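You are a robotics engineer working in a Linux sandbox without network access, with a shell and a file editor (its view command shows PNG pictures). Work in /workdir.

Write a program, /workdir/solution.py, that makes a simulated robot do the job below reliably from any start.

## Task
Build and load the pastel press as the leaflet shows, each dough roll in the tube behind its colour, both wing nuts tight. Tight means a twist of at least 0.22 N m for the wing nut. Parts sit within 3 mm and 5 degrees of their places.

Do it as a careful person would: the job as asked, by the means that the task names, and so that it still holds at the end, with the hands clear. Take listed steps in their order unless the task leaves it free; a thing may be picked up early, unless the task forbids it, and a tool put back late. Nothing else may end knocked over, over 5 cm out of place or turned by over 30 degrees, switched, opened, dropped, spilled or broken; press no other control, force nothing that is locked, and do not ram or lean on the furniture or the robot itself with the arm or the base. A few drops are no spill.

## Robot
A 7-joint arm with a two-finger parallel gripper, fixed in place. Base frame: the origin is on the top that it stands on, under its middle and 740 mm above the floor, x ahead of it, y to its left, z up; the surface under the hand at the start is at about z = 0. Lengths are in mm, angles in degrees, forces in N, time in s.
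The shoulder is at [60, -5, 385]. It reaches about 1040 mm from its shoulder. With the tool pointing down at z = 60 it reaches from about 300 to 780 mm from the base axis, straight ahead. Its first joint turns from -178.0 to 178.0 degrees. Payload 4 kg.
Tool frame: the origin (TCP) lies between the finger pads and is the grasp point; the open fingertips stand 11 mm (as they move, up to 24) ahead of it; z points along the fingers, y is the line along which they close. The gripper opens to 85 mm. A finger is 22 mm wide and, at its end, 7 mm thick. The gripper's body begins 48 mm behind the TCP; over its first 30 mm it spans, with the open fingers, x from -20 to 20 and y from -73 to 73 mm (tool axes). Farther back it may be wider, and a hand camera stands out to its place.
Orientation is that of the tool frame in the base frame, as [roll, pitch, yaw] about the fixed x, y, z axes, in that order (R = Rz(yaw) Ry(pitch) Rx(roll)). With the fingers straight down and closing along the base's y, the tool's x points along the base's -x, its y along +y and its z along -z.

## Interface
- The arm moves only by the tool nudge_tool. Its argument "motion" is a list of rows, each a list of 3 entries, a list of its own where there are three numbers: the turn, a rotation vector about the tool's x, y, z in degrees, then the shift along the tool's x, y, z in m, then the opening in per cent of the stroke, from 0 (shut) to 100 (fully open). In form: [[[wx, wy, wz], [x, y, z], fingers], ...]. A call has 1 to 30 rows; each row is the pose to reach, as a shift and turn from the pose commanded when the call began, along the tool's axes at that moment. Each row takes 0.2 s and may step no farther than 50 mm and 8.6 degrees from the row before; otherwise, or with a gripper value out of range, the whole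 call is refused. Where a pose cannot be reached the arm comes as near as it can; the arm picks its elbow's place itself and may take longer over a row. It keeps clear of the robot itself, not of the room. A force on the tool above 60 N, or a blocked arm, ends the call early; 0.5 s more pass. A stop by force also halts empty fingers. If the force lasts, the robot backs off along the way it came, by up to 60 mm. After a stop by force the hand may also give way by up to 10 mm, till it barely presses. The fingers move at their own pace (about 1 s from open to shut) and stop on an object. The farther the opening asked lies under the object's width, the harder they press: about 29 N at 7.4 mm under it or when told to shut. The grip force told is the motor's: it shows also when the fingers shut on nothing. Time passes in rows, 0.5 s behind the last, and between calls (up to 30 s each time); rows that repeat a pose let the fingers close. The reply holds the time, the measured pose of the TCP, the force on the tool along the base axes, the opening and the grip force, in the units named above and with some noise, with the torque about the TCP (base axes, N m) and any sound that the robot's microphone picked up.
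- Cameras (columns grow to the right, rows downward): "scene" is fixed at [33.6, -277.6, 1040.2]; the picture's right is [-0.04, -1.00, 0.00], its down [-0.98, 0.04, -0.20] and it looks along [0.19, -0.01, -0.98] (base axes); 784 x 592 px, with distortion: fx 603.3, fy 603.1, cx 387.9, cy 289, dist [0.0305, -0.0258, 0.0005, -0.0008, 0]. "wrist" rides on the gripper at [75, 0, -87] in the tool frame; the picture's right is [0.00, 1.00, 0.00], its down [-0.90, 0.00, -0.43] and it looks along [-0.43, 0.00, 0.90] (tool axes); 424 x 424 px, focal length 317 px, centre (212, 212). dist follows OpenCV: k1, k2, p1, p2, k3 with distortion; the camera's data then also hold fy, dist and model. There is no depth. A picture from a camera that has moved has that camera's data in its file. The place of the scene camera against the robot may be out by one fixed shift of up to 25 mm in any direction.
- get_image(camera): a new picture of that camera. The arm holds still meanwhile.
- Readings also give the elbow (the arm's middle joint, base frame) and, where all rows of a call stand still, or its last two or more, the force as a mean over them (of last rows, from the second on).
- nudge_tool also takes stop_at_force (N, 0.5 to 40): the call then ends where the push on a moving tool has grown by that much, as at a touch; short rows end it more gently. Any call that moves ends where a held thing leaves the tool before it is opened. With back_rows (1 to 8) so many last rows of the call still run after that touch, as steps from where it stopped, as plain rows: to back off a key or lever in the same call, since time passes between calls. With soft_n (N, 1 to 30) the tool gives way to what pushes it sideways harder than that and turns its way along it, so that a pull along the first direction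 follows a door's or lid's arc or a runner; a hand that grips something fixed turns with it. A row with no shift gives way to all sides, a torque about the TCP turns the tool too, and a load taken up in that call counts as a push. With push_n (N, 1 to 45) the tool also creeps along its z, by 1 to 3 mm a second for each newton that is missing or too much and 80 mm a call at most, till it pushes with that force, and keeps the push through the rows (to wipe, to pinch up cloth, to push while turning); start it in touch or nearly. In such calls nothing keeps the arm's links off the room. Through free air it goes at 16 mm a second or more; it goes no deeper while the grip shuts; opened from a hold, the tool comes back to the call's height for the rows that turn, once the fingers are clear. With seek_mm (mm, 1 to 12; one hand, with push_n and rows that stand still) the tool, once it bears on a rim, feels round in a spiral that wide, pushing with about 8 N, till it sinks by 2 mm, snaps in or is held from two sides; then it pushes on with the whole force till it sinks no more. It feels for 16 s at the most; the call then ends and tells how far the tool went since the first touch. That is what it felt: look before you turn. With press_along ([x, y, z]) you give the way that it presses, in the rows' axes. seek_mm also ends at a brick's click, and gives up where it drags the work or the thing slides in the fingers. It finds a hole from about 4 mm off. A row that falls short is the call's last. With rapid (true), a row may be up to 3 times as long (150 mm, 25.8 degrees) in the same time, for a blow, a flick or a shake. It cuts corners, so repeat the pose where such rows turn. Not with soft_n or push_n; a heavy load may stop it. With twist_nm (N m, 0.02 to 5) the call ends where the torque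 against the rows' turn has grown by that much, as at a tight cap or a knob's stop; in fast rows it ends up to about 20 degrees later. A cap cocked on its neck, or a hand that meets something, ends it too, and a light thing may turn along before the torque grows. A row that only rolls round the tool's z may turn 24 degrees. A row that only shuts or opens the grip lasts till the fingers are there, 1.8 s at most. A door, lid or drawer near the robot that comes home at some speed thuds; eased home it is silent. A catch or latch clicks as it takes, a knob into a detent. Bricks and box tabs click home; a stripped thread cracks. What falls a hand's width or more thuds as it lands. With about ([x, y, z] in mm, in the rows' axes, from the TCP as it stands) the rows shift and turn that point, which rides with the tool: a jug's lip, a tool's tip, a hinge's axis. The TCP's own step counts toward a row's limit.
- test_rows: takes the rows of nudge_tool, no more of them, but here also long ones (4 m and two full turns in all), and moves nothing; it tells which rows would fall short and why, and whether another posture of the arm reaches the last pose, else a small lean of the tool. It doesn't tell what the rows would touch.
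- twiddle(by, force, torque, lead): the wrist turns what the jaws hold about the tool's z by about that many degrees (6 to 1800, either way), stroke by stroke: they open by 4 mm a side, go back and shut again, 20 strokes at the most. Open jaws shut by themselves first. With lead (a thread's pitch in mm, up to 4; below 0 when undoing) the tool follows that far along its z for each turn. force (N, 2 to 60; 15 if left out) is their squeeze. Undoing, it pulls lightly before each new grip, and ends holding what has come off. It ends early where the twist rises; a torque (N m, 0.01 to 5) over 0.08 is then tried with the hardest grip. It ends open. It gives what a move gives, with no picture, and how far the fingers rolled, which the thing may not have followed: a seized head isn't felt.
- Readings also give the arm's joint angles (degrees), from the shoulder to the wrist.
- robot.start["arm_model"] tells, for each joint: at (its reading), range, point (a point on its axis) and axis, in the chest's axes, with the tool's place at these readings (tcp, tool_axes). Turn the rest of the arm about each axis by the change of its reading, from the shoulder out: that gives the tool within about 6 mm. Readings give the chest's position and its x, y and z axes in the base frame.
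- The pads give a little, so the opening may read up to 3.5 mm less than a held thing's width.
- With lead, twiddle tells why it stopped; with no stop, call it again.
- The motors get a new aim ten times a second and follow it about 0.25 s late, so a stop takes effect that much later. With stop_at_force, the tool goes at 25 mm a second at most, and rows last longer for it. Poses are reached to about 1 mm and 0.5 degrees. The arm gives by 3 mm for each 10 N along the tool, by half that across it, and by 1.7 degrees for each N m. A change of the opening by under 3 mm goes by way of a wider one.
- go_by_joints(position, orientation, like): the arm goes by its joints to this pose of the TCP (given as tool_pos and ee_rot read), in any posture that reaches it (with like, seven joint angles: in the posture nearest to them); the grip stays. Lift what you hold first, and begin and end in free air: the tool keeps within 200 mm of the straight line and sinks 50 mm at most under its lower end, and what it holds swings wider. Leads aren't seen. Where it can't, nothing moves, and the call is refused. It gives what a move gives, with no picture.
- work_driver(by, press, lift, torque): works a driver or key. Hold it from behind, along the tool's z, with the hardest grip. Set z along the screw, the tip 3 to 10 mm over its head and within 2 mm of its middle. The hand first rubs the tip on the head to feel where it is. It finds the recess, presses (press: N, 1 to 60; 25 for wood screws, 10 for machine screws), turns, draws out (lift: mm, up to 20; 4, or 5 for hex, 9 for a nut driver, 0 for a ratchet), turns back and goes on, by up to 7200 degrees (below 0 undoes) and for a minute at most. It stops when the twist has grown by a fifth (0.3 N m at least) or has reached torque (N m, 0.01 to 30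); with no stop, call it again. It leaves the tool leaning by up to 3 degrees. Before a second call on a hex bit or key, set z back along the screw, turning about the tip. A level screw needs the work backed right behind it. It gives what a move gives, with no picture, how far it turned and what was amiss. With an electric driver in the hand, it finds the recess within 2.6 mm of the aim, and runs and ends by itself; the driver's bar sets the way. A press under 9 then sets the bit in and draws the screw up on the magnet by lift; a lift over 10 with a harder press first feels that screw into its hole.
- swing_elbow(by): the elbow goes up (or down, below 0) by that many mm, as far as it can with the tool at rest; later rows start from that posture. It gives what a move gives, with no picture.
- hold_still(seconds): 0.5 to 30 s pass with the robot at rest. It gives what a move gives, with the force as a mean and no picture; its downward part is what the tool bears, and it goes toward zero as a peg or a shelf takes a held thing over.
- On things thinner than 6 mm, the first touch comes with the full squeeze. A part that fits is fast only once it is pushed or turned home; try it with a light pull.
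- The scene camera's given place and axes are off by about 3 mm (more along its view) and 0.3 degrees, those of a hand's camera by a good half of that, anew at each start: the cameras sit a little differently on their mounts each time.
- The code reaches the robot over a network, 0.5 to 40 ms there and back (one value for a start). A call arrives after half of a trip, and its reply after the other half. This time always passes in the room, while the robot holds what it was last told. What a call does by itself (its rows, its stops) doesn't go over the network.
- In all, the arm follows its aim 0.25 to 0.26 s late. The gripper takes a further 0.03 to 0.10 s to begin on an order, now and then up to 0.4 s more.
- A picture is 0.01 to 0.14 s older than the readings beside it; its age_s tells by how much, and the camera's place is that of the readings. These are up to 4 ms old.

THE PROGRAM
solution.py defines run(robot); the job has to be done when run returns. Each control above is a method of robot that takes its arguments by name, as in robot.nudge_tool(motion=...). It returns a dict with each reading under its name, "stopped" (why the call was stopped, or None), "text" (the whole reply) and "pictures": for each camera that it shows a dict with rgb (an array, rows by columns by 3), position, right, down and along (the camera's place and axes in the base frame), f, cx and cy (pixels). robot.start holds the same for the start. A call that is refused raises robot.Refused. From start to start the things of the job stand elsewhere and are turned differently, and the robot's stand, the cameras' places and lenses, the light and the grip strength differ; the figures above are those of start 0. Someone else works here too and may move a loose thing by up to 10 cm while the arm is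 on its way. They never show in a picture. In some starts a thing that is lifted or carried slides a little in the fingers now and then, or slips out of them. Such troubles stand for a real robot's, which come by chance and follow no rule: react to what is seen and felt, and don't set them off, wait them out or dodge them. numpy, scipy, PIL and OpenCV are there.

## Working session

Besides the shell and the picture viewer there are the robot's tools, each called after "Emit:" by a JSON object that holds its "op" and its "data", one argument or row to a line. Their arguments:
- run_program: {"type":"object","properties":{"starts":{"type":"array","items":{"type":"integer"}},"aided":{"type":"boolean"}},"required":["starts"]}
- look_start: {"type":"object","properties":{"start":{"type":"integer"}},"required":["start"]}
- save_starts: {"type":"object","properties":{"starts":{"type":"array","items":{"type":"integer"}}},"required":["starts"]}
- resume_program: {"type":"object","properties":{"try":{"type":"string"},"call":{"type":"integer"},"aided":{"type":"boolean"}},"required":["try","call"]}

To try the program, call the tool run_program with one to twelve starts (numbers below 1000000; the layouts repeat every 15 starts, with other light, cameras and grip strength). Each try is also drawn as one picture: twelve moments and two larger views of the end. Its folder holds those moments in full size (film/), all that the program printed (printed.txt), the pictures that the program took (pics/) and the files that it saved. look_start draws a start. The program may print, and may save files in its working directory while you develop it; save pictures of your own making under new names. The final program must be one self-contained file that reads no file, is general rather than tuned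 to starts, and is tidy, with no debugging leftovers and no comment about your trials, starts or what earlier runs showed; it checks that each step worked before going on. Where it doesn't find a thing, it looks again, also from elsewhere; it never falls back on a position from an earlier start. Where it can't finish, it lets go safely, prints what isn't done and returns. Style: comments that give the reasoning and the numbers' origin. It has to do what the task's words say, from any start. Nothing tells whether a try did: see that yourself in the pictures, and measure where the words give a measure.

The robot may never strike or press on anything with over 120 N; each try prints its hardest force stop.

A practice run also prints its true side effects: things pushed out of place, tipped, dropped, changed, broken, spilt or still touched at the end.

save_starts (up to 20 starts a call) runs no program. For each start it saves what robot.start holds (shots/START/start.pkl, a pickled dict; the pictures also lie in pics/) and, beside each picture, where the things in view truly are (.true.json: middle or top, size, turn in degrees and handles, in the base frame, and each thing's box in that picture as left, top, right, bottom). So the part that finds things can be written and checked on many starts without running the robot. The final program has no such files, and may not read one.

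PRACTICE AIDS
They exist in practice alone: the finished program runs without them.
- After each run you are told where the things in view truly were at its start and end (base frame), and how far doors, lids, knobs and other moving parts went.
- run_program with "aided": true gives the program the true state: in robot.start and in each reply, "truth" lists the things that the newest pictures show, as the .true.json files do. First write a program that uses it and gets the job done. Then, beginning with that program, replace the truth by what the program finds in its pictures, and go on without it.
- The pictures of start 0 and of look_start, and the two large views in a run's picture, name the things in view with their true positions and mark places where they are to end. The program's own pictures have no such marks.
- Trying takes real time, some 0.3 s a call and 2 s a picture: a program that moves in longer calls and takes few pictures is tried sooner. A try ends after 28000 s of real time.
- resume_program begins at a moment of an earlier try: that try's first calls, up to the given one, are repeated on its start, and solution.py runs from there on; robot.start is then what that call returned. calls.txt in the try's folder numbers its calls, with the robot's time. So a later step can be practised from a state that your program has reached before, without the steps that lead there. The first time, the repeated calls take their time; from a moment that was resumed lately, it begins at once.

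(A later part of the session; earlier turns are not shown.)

```bash
cd /workdir && cat src/60_finding.py src/62_clutter.py src/65_hand.py
```

```text
# ---------------------------------------------------------------------------
# Finding: colours tell where a part may be, and its edges tell whether it is.
# ---------------------------------------------------------------------------

COLOURS = {BASE: ("green",), SLAB: ("white",), BLOCK: ("walnut",), BAR: ("steel",),
           TUBE: ("brass",), ROLL: DOUGH, RAM: ("black",), NUT: ("steel",)}
NUT_TOP = np.vstack([circle(0, 0, NUT_HEIGHT, r, 3)[0] for r in (7, 10)]
                    + [line((12 * side, 0, 20), (22 * side, 0, 22), 1)[0] for side in (-1, 1)])
LABEL = box((-80, 80), (-9.5, 9.5), (-1, 1))    # the strip with the colour chips


def stance(model, rotation):
    """The pose in which the part, turned like that, rests on z = 0 with its middle over the origin."""
    T = rotation @ pose(-model.middle)
    return shift(0, 0, -apply(T, model.surface)[:, 2].min()) @ T


# The ways a part can rest, each with the turn about the vertical after which it looks the same.
# A ram lies on its head's rim and its stem's end, 3.5 mm lower over 26 mm: 7.7 degrees.
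STANCES = {model: [(stance(model, np.eye(4)), 0 if model.is_round else 180)] for model in COLOURS}
STANCES[TUBE].append((stance(TUBE, turn(Y, 90)), 180))
STANCES[ROLL].append((stance(ROLL, turn(Y, 90)), 180))
STANCES[RAM] += [(stance(RAM, turn(Y, 180)), 0), (stance(RAM, turn(Y, 82.3)), 360)]


def colours_of(thing):
    return (thing.colour,) if thing.colour else COLOURS[thing.model]


class Map:
    """A level grid of places, for pooling what several views show."""

    def __init__(self, T, x, y, step):
        self.T, self.step = T, step
        u, v = np.meshgrid(np.arange(*x, step), np.arange(*y, step))
        self.places = apply(T, np.dstack([u, v, 0 * u]))

    def cells(self, points):
        """Row and column of the places nearest to the points."""
        corner = apply(inverse(self.T), self.places[0, 0])
        return np.round((apply(inverse(self.T), points) - corner)[..., 1::-1] / self.step).astype(int)

    def holds(self, point):
        cell = self.cells(point)
        return (cell >= 0).all() and (cell < self.places.shape[:2]).all()

    def pool(self, views, hidden, colours, z):
        """The mean likeness at that height over the views, and where any of them sees it.

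        Views agree on a place only if it is in the thing, so this is about its cross-section.
        """
        total, count = np.zeros((2,) + self.places.shape[:2], np.float32)
        for view, mask in zip(views, hidden):
            pixels = view.project(self.places + z * Z)
            seen = view.inside(pixels) & (view.sample(pixels, mask) == 0)
            total += seen * view.sample(pixels, view.likeness(colours))
            count += seen
        return total / np.maximum(count, 1), count > 0

    def match(self, layers, yaws, count):
        """The best places and yaws for a pattern: [(picture, solid, weight in it, weight round it)]."""
        reach = int((max(np.linalg.norm(s.T[:2, 3]) + np.hypot(*s.half[:2]) for _, s, _, _ in layers) + 15) / self.step)
        u, v = np.meshgrid(*[np.arange(-reach, reach + 1) * self.step] * 2)
        best, turned = np.zeros((2,) + self.places.shape[:2])
        for yaw in yaws:
            score = 0
            for picture, solid, inside, around in layers:
                grid = apply(turn(Z, -yaw), np.dstack([u, v, 0 * u])) + solid.T[2, 3] * Z
                distance = solid.distance(grid)
                inner, ring = distance < 0, (distance > 3) & (distance < 15)
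                kernel = inside * inner / inner.sum() + around * ring / ring.sum()
                score += cv2.filter2D(picture, -1, kernel.astype(np.float32), borderType=cv2.BORDER_CONSTANT)
            best, turned = np.maximum(best, score), np.where(score > best, yaw, turned)
        peaks = np.argwhere((best == ndimage.maximum_filter(best, int(20 / self.step) | 1)) & (best > 0.15))
        peaks = sorted(map(tuple, peaks), key=lambda i: -best[i])[:count]
        return [flat_pose(*self.places[i][:2], 0, heading(self.T[:3, 0]) + turned[i]) for i in peaks]


def find_board(views):
    """The pose of the wooden board on the green table, or None."""
    grid = Map(np.eye(4), (-700, 1100), (-1000, 1000), 8)
    hidden = [view.cover(view.hand + STAND) for view in views]
    wood, green = (grid.pool(views, hidden, colours, BOARD_TOP)[0] for colours in (WOODS, ("green",)))
    found = []
    # The floor is of wood too, but has no green round it. What is hidden counts neither way.
    for T in grid.match([(wood, BOARD.solids[0], 0.7, -1), (green, BOARD.solids[0], -0.3, 0.5)], range(0, 180, 2), 5):
        T = fit(views, BOARD, T, (15, 15, 0.01, 0.01, 0.01, 2), STAND, (12, 8, 5, 3, 2, 1.5))
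        inner, outer = (apply(T, BOARD.points * (1 + s / 380, 1 + s / 115, 1)) for s in (-8, 8))
        borders = [v.sample(v.project(inner), v.likeness(WOODS)) * v.sample(v.project(outer), v.likeness(("green",)))
                   * v.sees(outer) for v in views]
        found.append((np.max(borders, 0).mean(), T))
    share, T = max(found, key=lambda entry: entry[0], default=(0, None))
    if share < 0.4:
        return None
    # Its y is to point away from the robot, to the leaflets.
    return T if apply(inverse(T), (0, 0, 0))[1] < 0 else T @ turn(Z, 180)


def colour_match(views, thing, others):
    """How well the part's colour fills its outline and stays within it, up to 1."""
    fill, spill = [], []
    for view in views:
        own = view.cover(thing.solids())
        if own.any():
            likeness = view.likeness(colours_of(thing))
            pixels = np.argwhere(cv2.erode(own, np.ones((3, 3))))
            pixels = pixels[::len(pixels) // 600 + 1]
            far = view.eye + 2000 * view.ray(pixels[:, ::-1])
            front = np.max([solid.crossing(far, view.eye) for solid in thing.solids()], 0)
            fill.append(likeness[tuple(pixels[view.sees(far + front[:, None] * (view.eye - far), others)].T)])
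            ring = cv2.dilate(own, np.ones((13, 13))) > cv2.dilate(own, np.ones((5, 5)))
            ring &= cv2.dilate(view.cover(view.hand + others), np.ones((3, 3))) == 0
            # Round a part there is table or wood, unlike round the drawings on the leaflets.
            spill.append(np.maximum(likeness, 0.5 * (1 - view.likeness(GROUND)))[ring])
    if not fill:
        return 0.0
    fill, spill = (np.concatenate(part).sum() / (sum(map(len, part)) + 10) for part in (fill, spill))
    # The base is the table's colour.
    return fill - (0 if thing.model is BASE else spill)


class Finder:
    """Finds parts in views, given what is known of the room."""

    def __init__(self, room):
        self.room = room

    def others(self, thing):
        return STAND + self.room.solids(thing, self.room.board, self.room.rack)

    def facing(self, views, thing):
        """The views that show some of the thing."""
        points = apply(thing.T, thing.model.surface[::7])
        return [v for v in views if v.sees(points, STAND).mean() > 0.25]

    def underside(self, thing):
        """The thing's lowest points, and the levels of what lies under them."""
        points = apply(thing.T, thing.model.surface)
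        if thing.model.radius > 40:
            low = points[thing.model.surface[:, 2] < 0.5]
        else:
            low = points[points[:, 2] < points[:, 2].min() + 1.5]
        return low, np.full(len(low), BOARD_TOP) if self.room.in_rack(thing) else self.room.levels(low, thing)

    def rested(self, thing):
        """The thing's pose set on what lies under it, and how far from that it may be."""
        low, levels = self.underside(thing)
        if thing.model.radius > 40 and (np.ptp(levels) > 1 or thing.model is BASE):
            return thing.T, (6, 6, 3, 4, 4, 6)
        rest = min((rest for rest, _ in STANCES[thing.model]), key=lambda R: abs(R[2, 2] - thing.T[2, 2]))
        along = thing.T @ inverse(rest)
        T = flat_pose(*thing.middle[:2], np.median(levels), heading(along[:3, 0])) @ rest
        # Only a lying part can well bridge two levels.
        bridging = np.ptp(levels) > 1 and abs(T[2, 2]) < 0.5
        spin = 0.01 if thing.model.is_round and abs(T[2, 2]) > 0.9 else 10     # it can't be seen then
        return T, (6, 6, 3, 8, 8, spin) if bridging else (6, 6, 0.4, 0.05, 0.05, spin)

    def leanings(self, model, seed):
        """The poses in which a long part may rest there: flat, or tipped over an edge under it."""
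        low, levels = self.underside(Thing(model, seed))
        low = np.c_[low[:, :2] - seed[:2, 3], np.ones(len(low))]
        downhill = unit(-(levels - levels.mean()) @ low[:, :2])
        poses = []
        # Its underside is the plane over all these levels that is lowest at its weight, which is
        # tried 8 mm to either side as its place is not sure yet.
        for weight in (-8 * downhill, 8 * downhill):
            gx, gy, z = optimize.linprog([*weight, 1], -low, -levels, bounds=[(-0.5, 0.5)] * 2 + [(0, 99)]).x
            T = pose((*seed[:2, 3], z)) @ turn(np.degrees(np.arctan([gy, -gx, 0]))) @ pose(axes=seed[:3, :3])
            if not poses or np.abs(T - poses[0]).max() > 0.05:
                poses.append(T)
        return poses

    def refine(self, views, thing, reaches=(5, 3, 2, 1.5, 1.5)):
        """Fits the thing to the views; gives how well it then matches them, up to 1."""
        others = self.others(thing)
        for stage in (reaches[:-2], reaches[-2:]):
            T, spread = self.rested(thing)
            if len(views) == 1:
                spread = np.minimum(spread, (6, 6, 1, 0.3, 0.3, 10))    # one view tells little of height and tilt
            thing.T = fit(views, thing.model, T, spread, others + self.room.rack_top(thing), stage)
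        return self.score(views, thing)

    def score(self, views, thing):
        others = self.others(thing)
        edges = support(views, thing.model, thing.T, others + self.room.rack_top(thing))[0]
        return edges * np.sqrt(max(colour_match(views, thing, others), 0))

    def seeds(self, views, model, colours, grid, count):
        """Rough level poses where these colours lie in the model's shape."""
        hidden = [cv2.dilate(v.cover(v.hand + self.others(None)), np.ones((5, 5))) for v in views]
        if model is BASE:
            label, chips = (grid.pool(views, hidden, c, PLATE_TOP + 5)[0] for c in (DOUGH, DOUGH[:3]))
            labels = grid.match([(label, LABEL, 0.6, -0.6), (chips, LABEL, 1, -1.5)], range(0, 180, 3), count)
            return [T @ turn(Z, flip) @ shift(0, -CHIP_Y, 0) for T in labels for flip in (0, 180)]
        ground, seen = grid.pool(views, hidden, GROUND, BOARD_TOP)
        if model.radius > 40:
            picture, body = grid.pool(views, hidden, colours, model.size[2])[0], model.solids[0]
            return grid.match([(picture, body, 1, -1), (seen - ground, body, 0, -0.4)], range(0, 180, 3), count)
        # Whichever way a small part rests on the table, board or rack, one of these heights cuts it.
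        picture = np.max([grid.pool(views, hidden, colours, z)[0] for z in (12, 20, 30)], 0)
        disc = cylinder(10, (-1, 1))
        spots = grid.match([(picture, disc, 1, -0.7), (seen - ground, disc, 0, -0.6)], [0], count)
        if model in (TUBE, ROLL):
            holes = [self.room.rack.T @ shift(x, RACK_ROWS[model.name], -BOARD_TOP) for x in RACK_COLUMNS]
            spots += [T for T in holes if grid.holds(T[:3, 3])]
        return spots

    def centred(self, views, model, colours, seed, rest, period):
        """The pose near the seed at which a small part, resting like that, is fullest of its colour."""
        offsets = np.array([(x, y, 0) for x in range(-14, 15, 2) for y in range(-14, 15, 2)])
        start = self.rested(Thing(model, seed @ rest))[0]
        hand = [cv2.dilate(v.cover(v.hand + self.others(None)), np.ones((3, 3))) for v in views]
        # Its shaded sides may have lost their colour, but they aren't table or wood either.
        maps = [np.where(mask, 0.6, v.likeness(colours) + 1 - v.likeness(GROUND)) for v, mask in zip(views, hand)]
        # A nut's sides mirror what it lies on; only its top looks like steel.
        points = NUT_TOP if model is NUT else model.surface[::len(model.surface) // 90 + 1]
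        best = -1, start
        for yaw in range(0, period or 1, 12):
            T = moved_about(start, seed[:3, 3], np.r_[0, 0, 0, 0, 0, yaw])
            pixels = [v.project(apply(T, points) + offsets[:, None]) for v in views]
            fill = sum(np.where(v.inside(p), v.sample(p, m), 0.6).mean(1) for v, p, m in zip(views, pixels, maps))
            if fill.max() > best[0]:
                best = fill.max(), pose(offsets[fill.argmax()]) @ T
        return best[1]

    def candidates(self, views, model, colour, grid, count):
        """Things of that model and colour as the views show them, with their scores, the best first."""
        colours, found = colours_of(Thing(model, None, colour)), []
        for seed in self.seeds(views, model, colours, grid, count):
            showing = self.facing(views, Thing(model, seed))
            if not showing:
                continue
            if model.radius > 40:
                poses = self.leanings(model, seed)
            else:
                poses = [self.centred(showing, model, colours, seed, *stance) for stance in STANCES[model]]
            things = [Thing(model, T, colour) for T in poses]
            tried = [(self.refine(showing, thing, (7, 5, 3, 2, 1.5, 1.5)), thing) for thing in things]
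            score, thing = max(tried, key=lambda entry: entry[0])
            # A chance likeness seldom falls on one of the rack's holes, but an empty one is as black as a ram.
            found.append((score * (1.7 if model is not RAM and self.room.in_rack(thing) else 1), thing))
        return sorted(found, key=lambda entry: -entry[0])


class Clutter:
    """What else stands on the table, such as leaflets and cloths: whatever hides its green in all views."""

    radius = 3000.0

    def __init__(self, views, room):
        self.T = room.board.T
        self.grid = Map(self.T, (-840, 840), (-600, 350), 6)
        self.is_trusted = True
        ground = np.zeros(self.grid.places.shape[:2], bool)
        if room.clutter and room.clutter.is_trusted:
            ground |= room.clutter.ground
        for view in views:
            pixels = view.project(self.grid.places)
            known = cv2.dilate(view.cover(STAND + room.solids()), np.ones((7, 7)))
            bare = np.maximum(view.likeness(("green",)), known) * (1 - view.cover(view.hand))
            ground |= view.inside(pixels) & (view.sample(pixels, bare) > 0.5)
        # Green in a leaflet's drawings is no table, and a stain of paint is no obstacle.
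        self.ground = ndimage.binary_closing(ndimage.binary_opening(ground, iterations=1), iterations=3)
        y = apply(inverse(self.T), self.grid.places)[..., 1]
        # Behind the board stand leaflets that lean back at 50 degrees, up to 250 mm; a heap of cloth is 70.
        behind = np.cumsum(~self.ground & (y > 135), 0) > 0
        depth = ndimage.maximum_filter1d(np.cumsum(behind, 0) * self.grid.step, 9, axis=1)
        heights = np.maximum(np.minimum(1.35 * depth, 270), 70 * (~self.ground & (y <= 135)))
        # The distance to it from each cell: within each layer first, then through the layers below.
        beside = np.array([cv2.distanceTransform((heights <= z).astype(np.uint8), cv2.DIST_L2, 5).clip(0, 99)
                           for z in range(0, 330, self.grid.step)])
        layers = [np.hypot(beside[k::-1], np.arange(k + 1.0, dtype=np.float32)[:, None, None]).min(0)
                  for k in range(len(beside))]
        self.clearance = (np.dstack(layers) - 0.5) * self.grid.step

    def distance(self, points):
        cells = np.c_[self.grid.cells(points), np.round(points[:, 2] / self.grid.step).astype(int)]
        return self.clearance[tuple(np.clip(cells, 0, np.array(self.clearance.shape) - 1).T)]

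    def is_bare(self, points):
        """Whether the table or the board was seen under each point."""
        return self.ground[tuple(np.clip(self.grid.cells(points), 0, np.array(self.ground.shape) - 1).T)]


# ---------------------------------------------------------------------------
# The hand: moving through the room with or without a part.
# ---------------------------------------------------------------------------

class Hand:
    def __init__(self, arm, room):
        self.arm, self.room = arm, room
        self.held = None        # the thing between the fingers
        self.grip = None        # the tool's pose in that thing's frame
        self.face = None        # where the pads bear on it
        self.bumped = False     # whether it has met anything since it was gripped

    def load(self):
        return Load(self.arm.opening, self.held, self.grip)

    def holding(self):
        """Whether the part still keeps the fingers from closing as far as they were asked to."""
        return (self.held is not None and "left the tool" not in (self.arm.stopped or "")
                and self.arm.opening > self.arm.asked + 0.45 * self.face.squeeze)

    def mind_the_part(self):
        if self.held:
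            self.held.T = self.arm.T @ inverse(self.grip)
            if not self.holding():
                raise Trouble(f"the {self.held} slipped out of the fingers")

    def travel(self, T, roughly=False):
        """Goes to a pose in free air, round whatever is known to be in the way."""
        arm = self.arm
        for attempt in range(2 if roughly else 3):
            if attempt or self.drift() > 25:
                self.straighten()
            way = self.room.way(arm.aim, T, self.load(), 32 if self.held else 45)
            if way is None:
                snap('noway', T)  #dev
                raise Trouble("there is no free way")
            arrived = arm.follow(way)
            self.mind_the_part()
            if arrived:
                return
            note('travel short', arm.stopped, arm.joints)  #dev
            if arm.stopped:
                raise Trouble(f"the arm was {arm.stopped}")
        if not roughly:
            raise Trouble("the arm can't get there")

    def drift(self):
        """How far the arm's posture is from the one that the ways are planned with."""
        planned = self.room.kinematics.joints(self.arm.T)
        return 0 if planned is None else (np.abs(planned - self.arm.joints) * (0, 0, 0.55, 0, 0.55, 0, 1)).max()

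    def rise(self, level):
        """Takes the hand and its load up over that level; False if that can't be done."""
        corners = self.room.way_up(self.arm.aim, self.load(), level)
        return corners is not None and all(self.arm.line(T) for T in corners[1:])

    def straighten(self):
        """Takes the planned posture again, high up, since the tool may stray meanwhile."""
        note('straighten', self.arm.joints)  #dev
        arm = self.arm
        if self.rise(SAFE_LEVEL + 50):
            unwound = straight(arm.aim, arm.aim @ turn(Z, 0.4 * arm.joints[6]))
            if abs(arm.joints[6]) > 160 and self.room.clear(unwound, self.load(), 8):
                arm.follow(unwound)
            if self.room.kinematics.slack(arm.aim) > 0:
                try:
                    arm.by_joints(arm.aim)
                except arm.robot.Refused:
                    pass        # the present posture has to do
        self.mind_the_part()

    def feel(self, T, force, step):
        """Goes straight to T, that many mm a row; False if it met something with that force first."""
        arrived = self.arm.line(T, step, stop_at_force=force)
        self.mind_the_part()
        if not arrived and not self.arm.stopped:
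            raise Trouble("the arm can't get there")
        return arrived

    def go(self, T, step=12.0):
        """Goes straight to T, where nothing should be in the way."""
        arrived = self.arm.line(T, step)
        self.mind_the_part()
        if not arrived:
            raise Trouble(f"the arm was {self.arm.stopped}" if self.arm.stopped else "the arm can't get there")

    def let_go(self):
        """Opens the fingers just clear of the part, and draws them back along themselves."""
        self.arm.set_fingers(self.arm.opening + 9)
        self.held = None
        # After a push the arm may end some mm off, which does no harm here.
        if not self.arm.line(self.arm.T @ shift(0, 0, -45), 12) and self.arm.stopped:
            raise Trouble(f"the arm was {self.arm.stopped}")

    def camera(self, T):
        """The hand camera as it would stand with the tool at T."""
        lens, hiding = self.arm.lens, hand_in_view(T, self.arm.opening)
        if self.held:
            hiding += [s.moved(T @ inverse(self.grip)) for s in self.held.model.solids]
        return Camera(T @ MOUNT, lens.focal, lens.centre, lens.size, hiding)

    def picture(self):
        """A picture from the hand camera, in which what the hand holds counts as part of the hand."""
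        view = self.arm.picture()
        if self.held:
            self.held.T = view.tool @ inverse(self.grip)
            view.hand = view.hand + self.held.solids()
        return view

    def see_grip(self, view, lifted=True):
        """Measures how the part lies in the fingers; False if the view doesn't show it there.

        To the camera, a small part that sits lower looks much like one that sits farther back. So
        its place along the pads is taken before it is lifted, and only how far it slid down after.
        A long part may swing by its own weight, a small one only when it is bumped.
        """
        thing, tool = self.held, view.tool
        hand, view.hand = view.hand, hand_in_view(tool, self.arm.opening)
        is_long = thing.model.radius > 40
        # Flat pads let it swing about the line that joins them; one taken askew may turn flat against them.
        askew = 0.2 + abs(angle_between(thing.T[:3, 2], tool[:3, 1]) - 90)
        if lifted:
            spread = (1.5 if is_long else 0.05, 0.2, 0.8, askew, 2 if is_long or self.bumped else 0.1, askew)
            down = unit(tool[2, 1] * tool[:3, 1] - Z)
            slips = [(slide * down, 0) for slide in np.arange(0, 16, 1.5)]
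            if is_long or self.bumped:
                slides = (0, 3, 6, 9) if is_long else (-2, 0, 2)
                slips += [(slide * down, swing) for slide in slides for swing in (-12, -8, -4, 4, 8, 12)]
        else:
            spread = (1.0, 0.3, 0.5 if is_long else 0.05, askew, 0.1, 1 if is_long else 0.1)
            slips = [(x * tool[:3, 0], 0) for x in (0, -1.5, 1.5)]
        pads, options = apply(tool, (0, 0, 16)), []
        hiding = [] if lifted else self.room.rack_top(thing)
        for n, (slide, swing) in enumerate(slips):
            T = moved_about(thing.T, pads, np.r_[slide, swing * tool[:3, 1]])
            T = fit([view], thing.model, T, spread, hiding, (4, 2.5, 1.5, 1.5), tool[:3, :3], pads)
            # Most often nothing has slipped, so anything else has to fit clearly better.
            options.append((support([view], thing.model, T, hiding)[0] - 0.07 * (n > 0), T))
        score, T = max(options, key=lambda option: option[0])
        note('in hand' if lifted else 'gripped', '%.2f %.2f'%(options[0][0], score), np.r_[difference(tool @ shift(0, 0, 16), T @ inverse(thing.T) @ tool @ shift(0, 0, 16))], truly(thing))  #dev
        show('hand', view, [Thing(thing.model, T)])  #dev
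        view.hand = hand
        # The pads hide all but a dozen points of a small part's edges.
        is_there = score > (0.25 if is_long else 0.14)
        if is_there:
            thing.T, self.grip = T, inverse(T) @ tool
        return is_there
```

```bash
cd /workdir && cat src/70_looking.py
```

```text
# ---------------------------------------------------------------------------
# Looking: where to hold the camera, and keeping track of where the things are.
# ---------------------------------------------------------------------------

# What there is to find, large parts first, since they hide and carry the small ones.
PARTS = ([(model, None) for model in (BASE, BLOCK, BAR, SLAB)] + [(TUBE, None)] * 4
         + [(ROLL, colour) for colour in DOUGH] + [(RAM, None)] * 4 + [(NUT, None)] * 2)
# A part that is there scores 0.5 to 0.9, a chance likeness seldom over 0.4.
SURE, LIKELY = 0.43, 0.28
OVERVIEW = 390.0        # from this far a picture spans 520 mm, and a roll is 12 pixels thick
CLOSE = 210.0           # the fingertips are then still 75 mm from what is looked at
LEANS = (0, 12, 24, 36, 48)
# Places in the board's frame: those that cover its surroundings, and those between and beyond them.
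SURVEY = ((300, 40), (0, 40), (-300, 40), (-300, -160), (0, -160), (300, -160))
WIDER = ((500, -200), (500, 100), (150, 110), (-150, 110), (-500, 100), (-500, -200), (-150, -260), (150, -260))


class Scout:
    def __init__(self, hand):
        self.hand, self.arm, self.room = hand, hand.arm, hand.room
        self.finder = Finder(self.room)
        self.reviews = 0
        self.mirages = []       # likenesses of parts that a close look didn't bear out

    def look(self, points, distance, hiding=(), unlike=(), wrist=None, leans=LEANS):
        """A picture of the points, leaning by as nearly the first of the leans as will do, or None.

        It is taken from another side than the views in unlike, and with the last joint near wrist.
        """
        kinematics, target = self.room.kinematics, np.mean(points, 0)
        now, options = self.arm.joints, []
        sides = [unit(view.eye - target) for view in unlike]
        for lean in leans:
            for bearing in range(0, 360, 30) if lean else [0]:
                eye = pose(target) @ turn(Z, bearing) @ turn(Y, lean) @ shift(0, 0, distance)
                alike = sum(max(36 - angle_between(eye[:3, 2], side), 0) for side in sides)
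                for roll in range(0, 360, 30):
                    T = eye @ turn(Z, roll) @ turn(X, 180) @ inverse(MOUNT)
                    slack = kinematics.slack(T)
                    if slack > 4:
                        q = kinematics.joints(T)
                        effort = 0.04 * np.abs(q - now).max() if wrist is None else 0.3 * abs(q[6] - wrist)
                        options.append((abs(lean - leans[0]) + 2 * alike + effort + 0.4 * max(20 - slack, 0), T))
        load, best = self.hand.load(), (np.inf, None)
        if not self.room.way_up(self.arm.aim, load):
            snap('noway', self.arm.aim)  #dev
            raise Trouble("there is no free way")
        for cost, T in sorted(options, key=lambda option: option[0]):
            if cost >= best[0]:
                break
            cost += 80 * (1 - self.hand.camera(T).sees(points, hiding).mean())
            if cost < best[0] and self.room.free([T], load, 15) and self.room.way(self.arm.aim, T, load, 45):
                best = cost, T
        if best[1] is None:
            return None
        self.hand.travel(best[1], roughly=True)
        return self.hand.picture()

    def overview(self, places):
        """Pictures from high over these places; for one that the robot stands on, from beside it."""
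        views = []
        for place in places:
            inward = unit((self.room.board.T[:3, 3] - place) * (1, 1, 0))
            steps = (place + way * inward for way in range(0, 400, 20))
            place = next((p for p in steps if STAND[0].distance(np.r_[p[:2], 85]) > 30), place)
            views.append(self.look(np.array([place]), OVERVIEW))
        return [view for view in views if view]

    def on_board(self, spots):
        return [apply(self.room.board.T, (x, y, 0)) for x, y in spots]

    def find_the_board(self):
        """Sets the board from the scene camera's pictures, moving the arm aside if it hides it."""
        arm = self.arm
        view = View(arm.robot.start["pictures"]["scene"])
        # The wrist may start near its limit, where turning either way would look the same to the plans.
        arm.line(arm.aim @ turn(Z, 0.4 * arm.joints[6]))
        for bearing in (35, -35, 0, None):
            view.remove_cast(colour_cast([view]))
            T = find_board([view])
            if T is not None:
                return self.room.set_board(T)
            if bearing is not None:
                # Higher than anything on the table, and too close in to meet the wall.
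                arm.follow(self.room.swing(arm.aim, turn(Z, bearing) @ shift(380, 0, 380) @ turn(X, 180), 40))
                view = arm.picture("scene")
        raise Trouble("the board isn't to be seen")

    def survey(self):
        """Finds everything, and how the hand camera sits on its mount. Gives views of the press."""
        room = self.room
        self.find_the_board()
        self.arm.cast = 0.0
        views = self.overview(self.on_board(SURVEY))
        if len(views) < 2:
            raise Trouble("the camera can't be brought over the board")
        self.arm.cast = colour_cast(views)
        for view in views:
            view.remove_cast(self.arm.cast)
        T = find_board(views)
        if T is not None:
            room.set_board(T)
        self.take_stock(views, SURE)
        if not room.press:
            views += self.overview(self.on_board(WIDER))
            self.take_stock(views, LIKELY)
        if not room.press:
            raise Trouble("the press base isn't to be found")
        close = self.calibrate(views)
        self.complete(views + close)
        return views + close

    def review(self, near):
        """Looks over the table again, first round that place: what has gone is searched for."""
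        room = self.room
        # Each time from other places, 55 mm round the first ones, in case something was hidden.
        self.reviews += 1
        aside = apply(turn(Z, 137 * self.reviews), 55 * X)
        places = [near * (1, 1, 0)] + [place + aside for place in self.on_board(SURVEY)]
        views = self.overview(places)
        views += self.measure_press()
        for thing in sorted(room.loose(), key=lambda t: -t.model.radius):
            showing = self.finder.facing(views, thing)
            if showing and self.finder.refine(showing, thing) < (SURE if thing.model.radius > 40 else LIKELY):
                note('gone', thing)  #dev
                room.forget(thing)
        self.complete(views, aside)

    def complete(self, views, aside=0):
        """Finds the parts that are missing, looking farther round if need be."""
        self.take_stock(views, SURE)
        if self.missing():
            views = views + self.overview([place + aside for place in self.on_board(WIDER)])
            self.take_stock(views, LIKELY)
        self.room.set_clutter(Clutter(views, self.room))
        note('missing', [m.name for m, c in self.missing()], [(str(t), truly(t)) for t in self.room.loose() if wrong(t)])  #dev
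        show('survey', views, self.room.things)  #dev

    def missing(self):
        parts = list(PARTS)
        for thing in self.room.things:
            if (thing.model, thing.colour) in parts:
                parts.remove((thing.model, thing.colour))
        return parts

    def whole_map(self):
        return Map(self.room.board.T, (-720, 720), (-420, 280), 3)

    def take_stock(self, views, least):
        """Adds the missing parts that the views show with at least that score."""
        missing = self.missing()
        for model, colour in dict.fromkeys(missing):
            wanted = missing.count((model, colour))
            for score, thing in self.finder.candidates(views, model, colour, self.whole_map(), wanted + 3):
                score -= 0.2 * sum(m.model is model and np.linalg.norm(m.middle - thing.middle) < 8 for m in self.mirages)
                if wanted and score > least and self.is_new(thing):
                    note('found', thing, round(score, 2), desc(thing.T))  #dev
                    self.room.add(thing)
                    wanted -= 1

    def is_new(self, thing):
        """Whether the thing's place isn't taken by something known."""
        core = apply(thing.T, thing.model.middle + 0.5 * (thing.model.surface[::5] - thing.model.middle))
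        solids = STAND + self.room.solids(self.room.board, self.room.rack)
        return np.mean(np.min([solid.distance(core) for solid in solids], 0) < 0) < 0.2

    def around_press(self, wrists):
        """Views of the press from different sides, with the last joint near these angles."""
        base, views = self.room.press[0], []
        points = apply(base.T, [(x, y, z) for x in STUDS for y, z in ((-55, 10), (55, 10), (0, STUD_TOP))])
        for wrist in wrists:
            view = self.look(points, 300, STAND, views, wrist)
            views += [view] if view else []
        return views

    def calibrate(self, survey):
        """Fits the camera's mount to the large parts, seen with the hand turned well apart."""
        room = self.room
        views = self.around_press((-100, 0, 100))
        base, large = room.press[0], [t for t in room.things if t.model.radius > 40 and t is not room.board]
        for _ in range(2):
            spreads = [self.finder.rested(thing)[1] for thing in large]
            base.T = fit_tall(survey + views, BASE, base.T, spreads[large.index(base)], self.finder.others(base))[0]
            self.arm.correction = calibrate(survey + views, large + [room.board], spreads + [(3, 3, 0.01, 0.01, 0.01, 1)])
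            note('mount', *difference(np.eye(4), self.arm.correction), 'base', desc(base.T))  #dev
        for thing in room.things:
            if thing.model.radius < 40:
                self.finder.refine(self.finder.facing(survey + views, thing), thing)
        return views

    def look_at(self, thing, unlike=(), leans=LEANS):
        points = apply(thing.T, thing.model.surface)
        points = points[points[:, 2] > points[:, 2].max() - 8]
        view = self.look(points[::len(points) // 40 + 1], CLOSE + 0.7 * thing.model.radius,
                         self.finder.others(thing), unlike, leans=leans)
        if view is None:
            raise Trouble(f"the camera can't be brought to the {thing}")
        return view

    def confirm(self, thing):
        """Measures the thing in close views from two sides; it is forgotten if they don't show it."""
        views = []
        for least in (LIKELY, SURE - 0.08):
            views.append(self.look_at(thing, views))
            score = self.finder.refine(views, thing, (9, 6, 4, 2, 1.5, 1.5))
            note('confirm', thing, score, truly(thing))  #dev
            if score < least:
                show('unconfirmed', views, [thing])  #dev
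                self.doubt(thing)
                raise Trouble(f"the {thing} isn't where it was")

    def doubt(self, thing):
        """Forgets a thing that may have been a chance likeness, and with it the ground it seemed to hide."""
        self.mirages.append(thing)
        self.room.forget(thing)
        self.room.clutter.is_trusted = False

    def see_press(self, view):
        """Follows the press as it creeps on the table; False if the view doesn't show it there."""
        room, group = self.room, Group(self.room.press)
        others = STAND + room.solids(room.board, room.rack, self.hand.held, *room.press)
        # One view tells its height and tilt far less well than they are known.
        T = fit([view], group, room.press[0].T, (1, 1, 0.01, 0.01, 0.01, 0.7), others, (6, 4, 2, 1.5, 1.5))
        score = support([view], group, T, others)[0]
        note('press', round(score, 2), np.r_[difference(room.press[0].T, T)][[0, 1, 5]], truly(room.press[0]))  #dev
        if score > 0.45:
            room.move_press(T)
        return score > 0.45

    def fit_press(self, views, T):
        """The base's best pose near T in the views and its support, with its parts riding on it."""
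        room, base = self.room, self.room.press[0]
        riders = [s.moved(T @ inverse(base.T)) for t in room.press[1:] for s in t.solids()]
        others = STAND + riders + room.solids(room.board, room.rack, self.hand.held, *room.press)
        return fit_tall(views, BASE, T, (4, 4, 2, 2, 2, 4), others)

    def measure_press(self):
        """Takes the press's pose anew from three sides, after finding it if need be. Gives the views."""
        room, base = self.room, self.room.press[0]
        for places in ((), SURVEY, WIDER, None):
            views = self.around_press((None, None, None))
            T, score = self.fit_press(views, base.T) if len(views) > 1 else (base.T, 0)
            note('measure press', round(score, 2), desc(T), np.r_[difference(base.T, T)])  #dev
            if score > 0.55:
                room.move_press(T)
                return views
            if places is not None:
                views += self.overview(self.on_board(places))
                things, room.things = room.things, [t for t in room.things if t not in room.press]
                seeds = self.finder.seeds(views, BASE, None, self.whole_map(), 2)
                poses = [T for seed in seeds for T in self.finder.leanings(BASE, seed)]
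                room.things = things
                fits = [self.fit_press(views, T) for T in poses] + [(base.T, 0.45)]
                room.move_press(max(fits, key=lambda entry: entry[1])[0])
        raise Trouble("the press isn't to be found")

    def read_chips(self, views):
        """The colours of the chips in front of the bores: each of the four dough colours is on one."""
        base, votes = self.room.press[0], np.zeros((len(BORES), len(DOUGH)))
        for view, (i, x) in product(views, enumerate(BORES)):
            points = apply(base.T, [(x + u, CHIP_Y + v, PLATE_TOP + 1) for u in (-8, 0, 8) for v in (-3, 0, 3)])
            pixels = view.project(points[view.sees(points, self.finder.others(None))])
            votes[i] += [view.sample(pixels, view.likeness((colour,))).sum() for colour in DOUGH]
        bores, colours = optimize.linear_sum_assignment(votes, maximize=True)
        note('chips', [DOUGH[k] for k in colours], votes[bores, colours], votes.sum(1))  #dev
        # Three chips that are read beyond doubt leave no choice for the fourth.
        if np.sort(votes[bores, colours])[1] < 4:
            raise Trouble("the colour chips can't be read")
        return [DOUGH[k] for k in colours]

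    def shows_roll(self, roll):
        """Whether the roll's top is seen 17 mm down its tube."""
        # From straight above, an empty tube's floor passes for white; aslant, its brass wall for yellow.
        leans, colour = ((17, 21), "pale") if roll.colour == "white" else ((0, 6, 12, 17, 21), roll.colour)
        view = self.look_at(roll, leans=leans)
        self.see_press(view)
        top = apply(roll.T, np.vstack([circle(0, 0, ROLL.size[2], r)[0] for r in (2, 3.5, 5)]))
        mouth = apply(inverse(roll.T), top + (view.eye - top) * (TUBE_TOP - ROLL_TOP) / (view.eye - top)[:, 2:])
        pixels = view.project(top[np.hypot(mouth[:, 0], mouth[:, 1]) < 6])
        score = view.sample(pixels, view.likeness((colour,))).sum() / (len(pixels) + 1)
        note('check', roll, score, len(pixels), np.median(view.sample(pixels, view.tone), 0))  #dev
        show('check', view, [])  #dev
        return score > 0.3

    def shows_seated(self, part, sides):
        """Whether views from that many sides show the part in its place in the press. It is measured."""
        views, seat = [], part.T
        for _ in range(sides):
            # Straight from above, a tube shows only a glaring rim.
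            views.append(self.look_at(part, views, (24, 12, 36, 48) if part.model.is_round else LEANS))
            self.see_press(views[-1])
        spread = (1, 1, 0.1, 0.05, 0.05, 1) if sides == 1 else (1, 1, 1.5, 1.5, 1.5, 1)
        part.T = fit(views, part.model, seat, spread, self.finder.others(part))
        score, (move, rotation) = self.finder.score(views, part), difference(seat, part.T)
        note('check', part, score, np.r_[move, rotation], truly(part))  #dev
        show('check', views, [part])  #dev
        part.T = seat @ flat_pose(*move[:2], 0, rotation[2])
        return score > 0.35 and np.hypot(*move[:2]) < 3 and abs(move[2]) < 1.6 and np.hypot(*rotation[:2]) < 2.5
```

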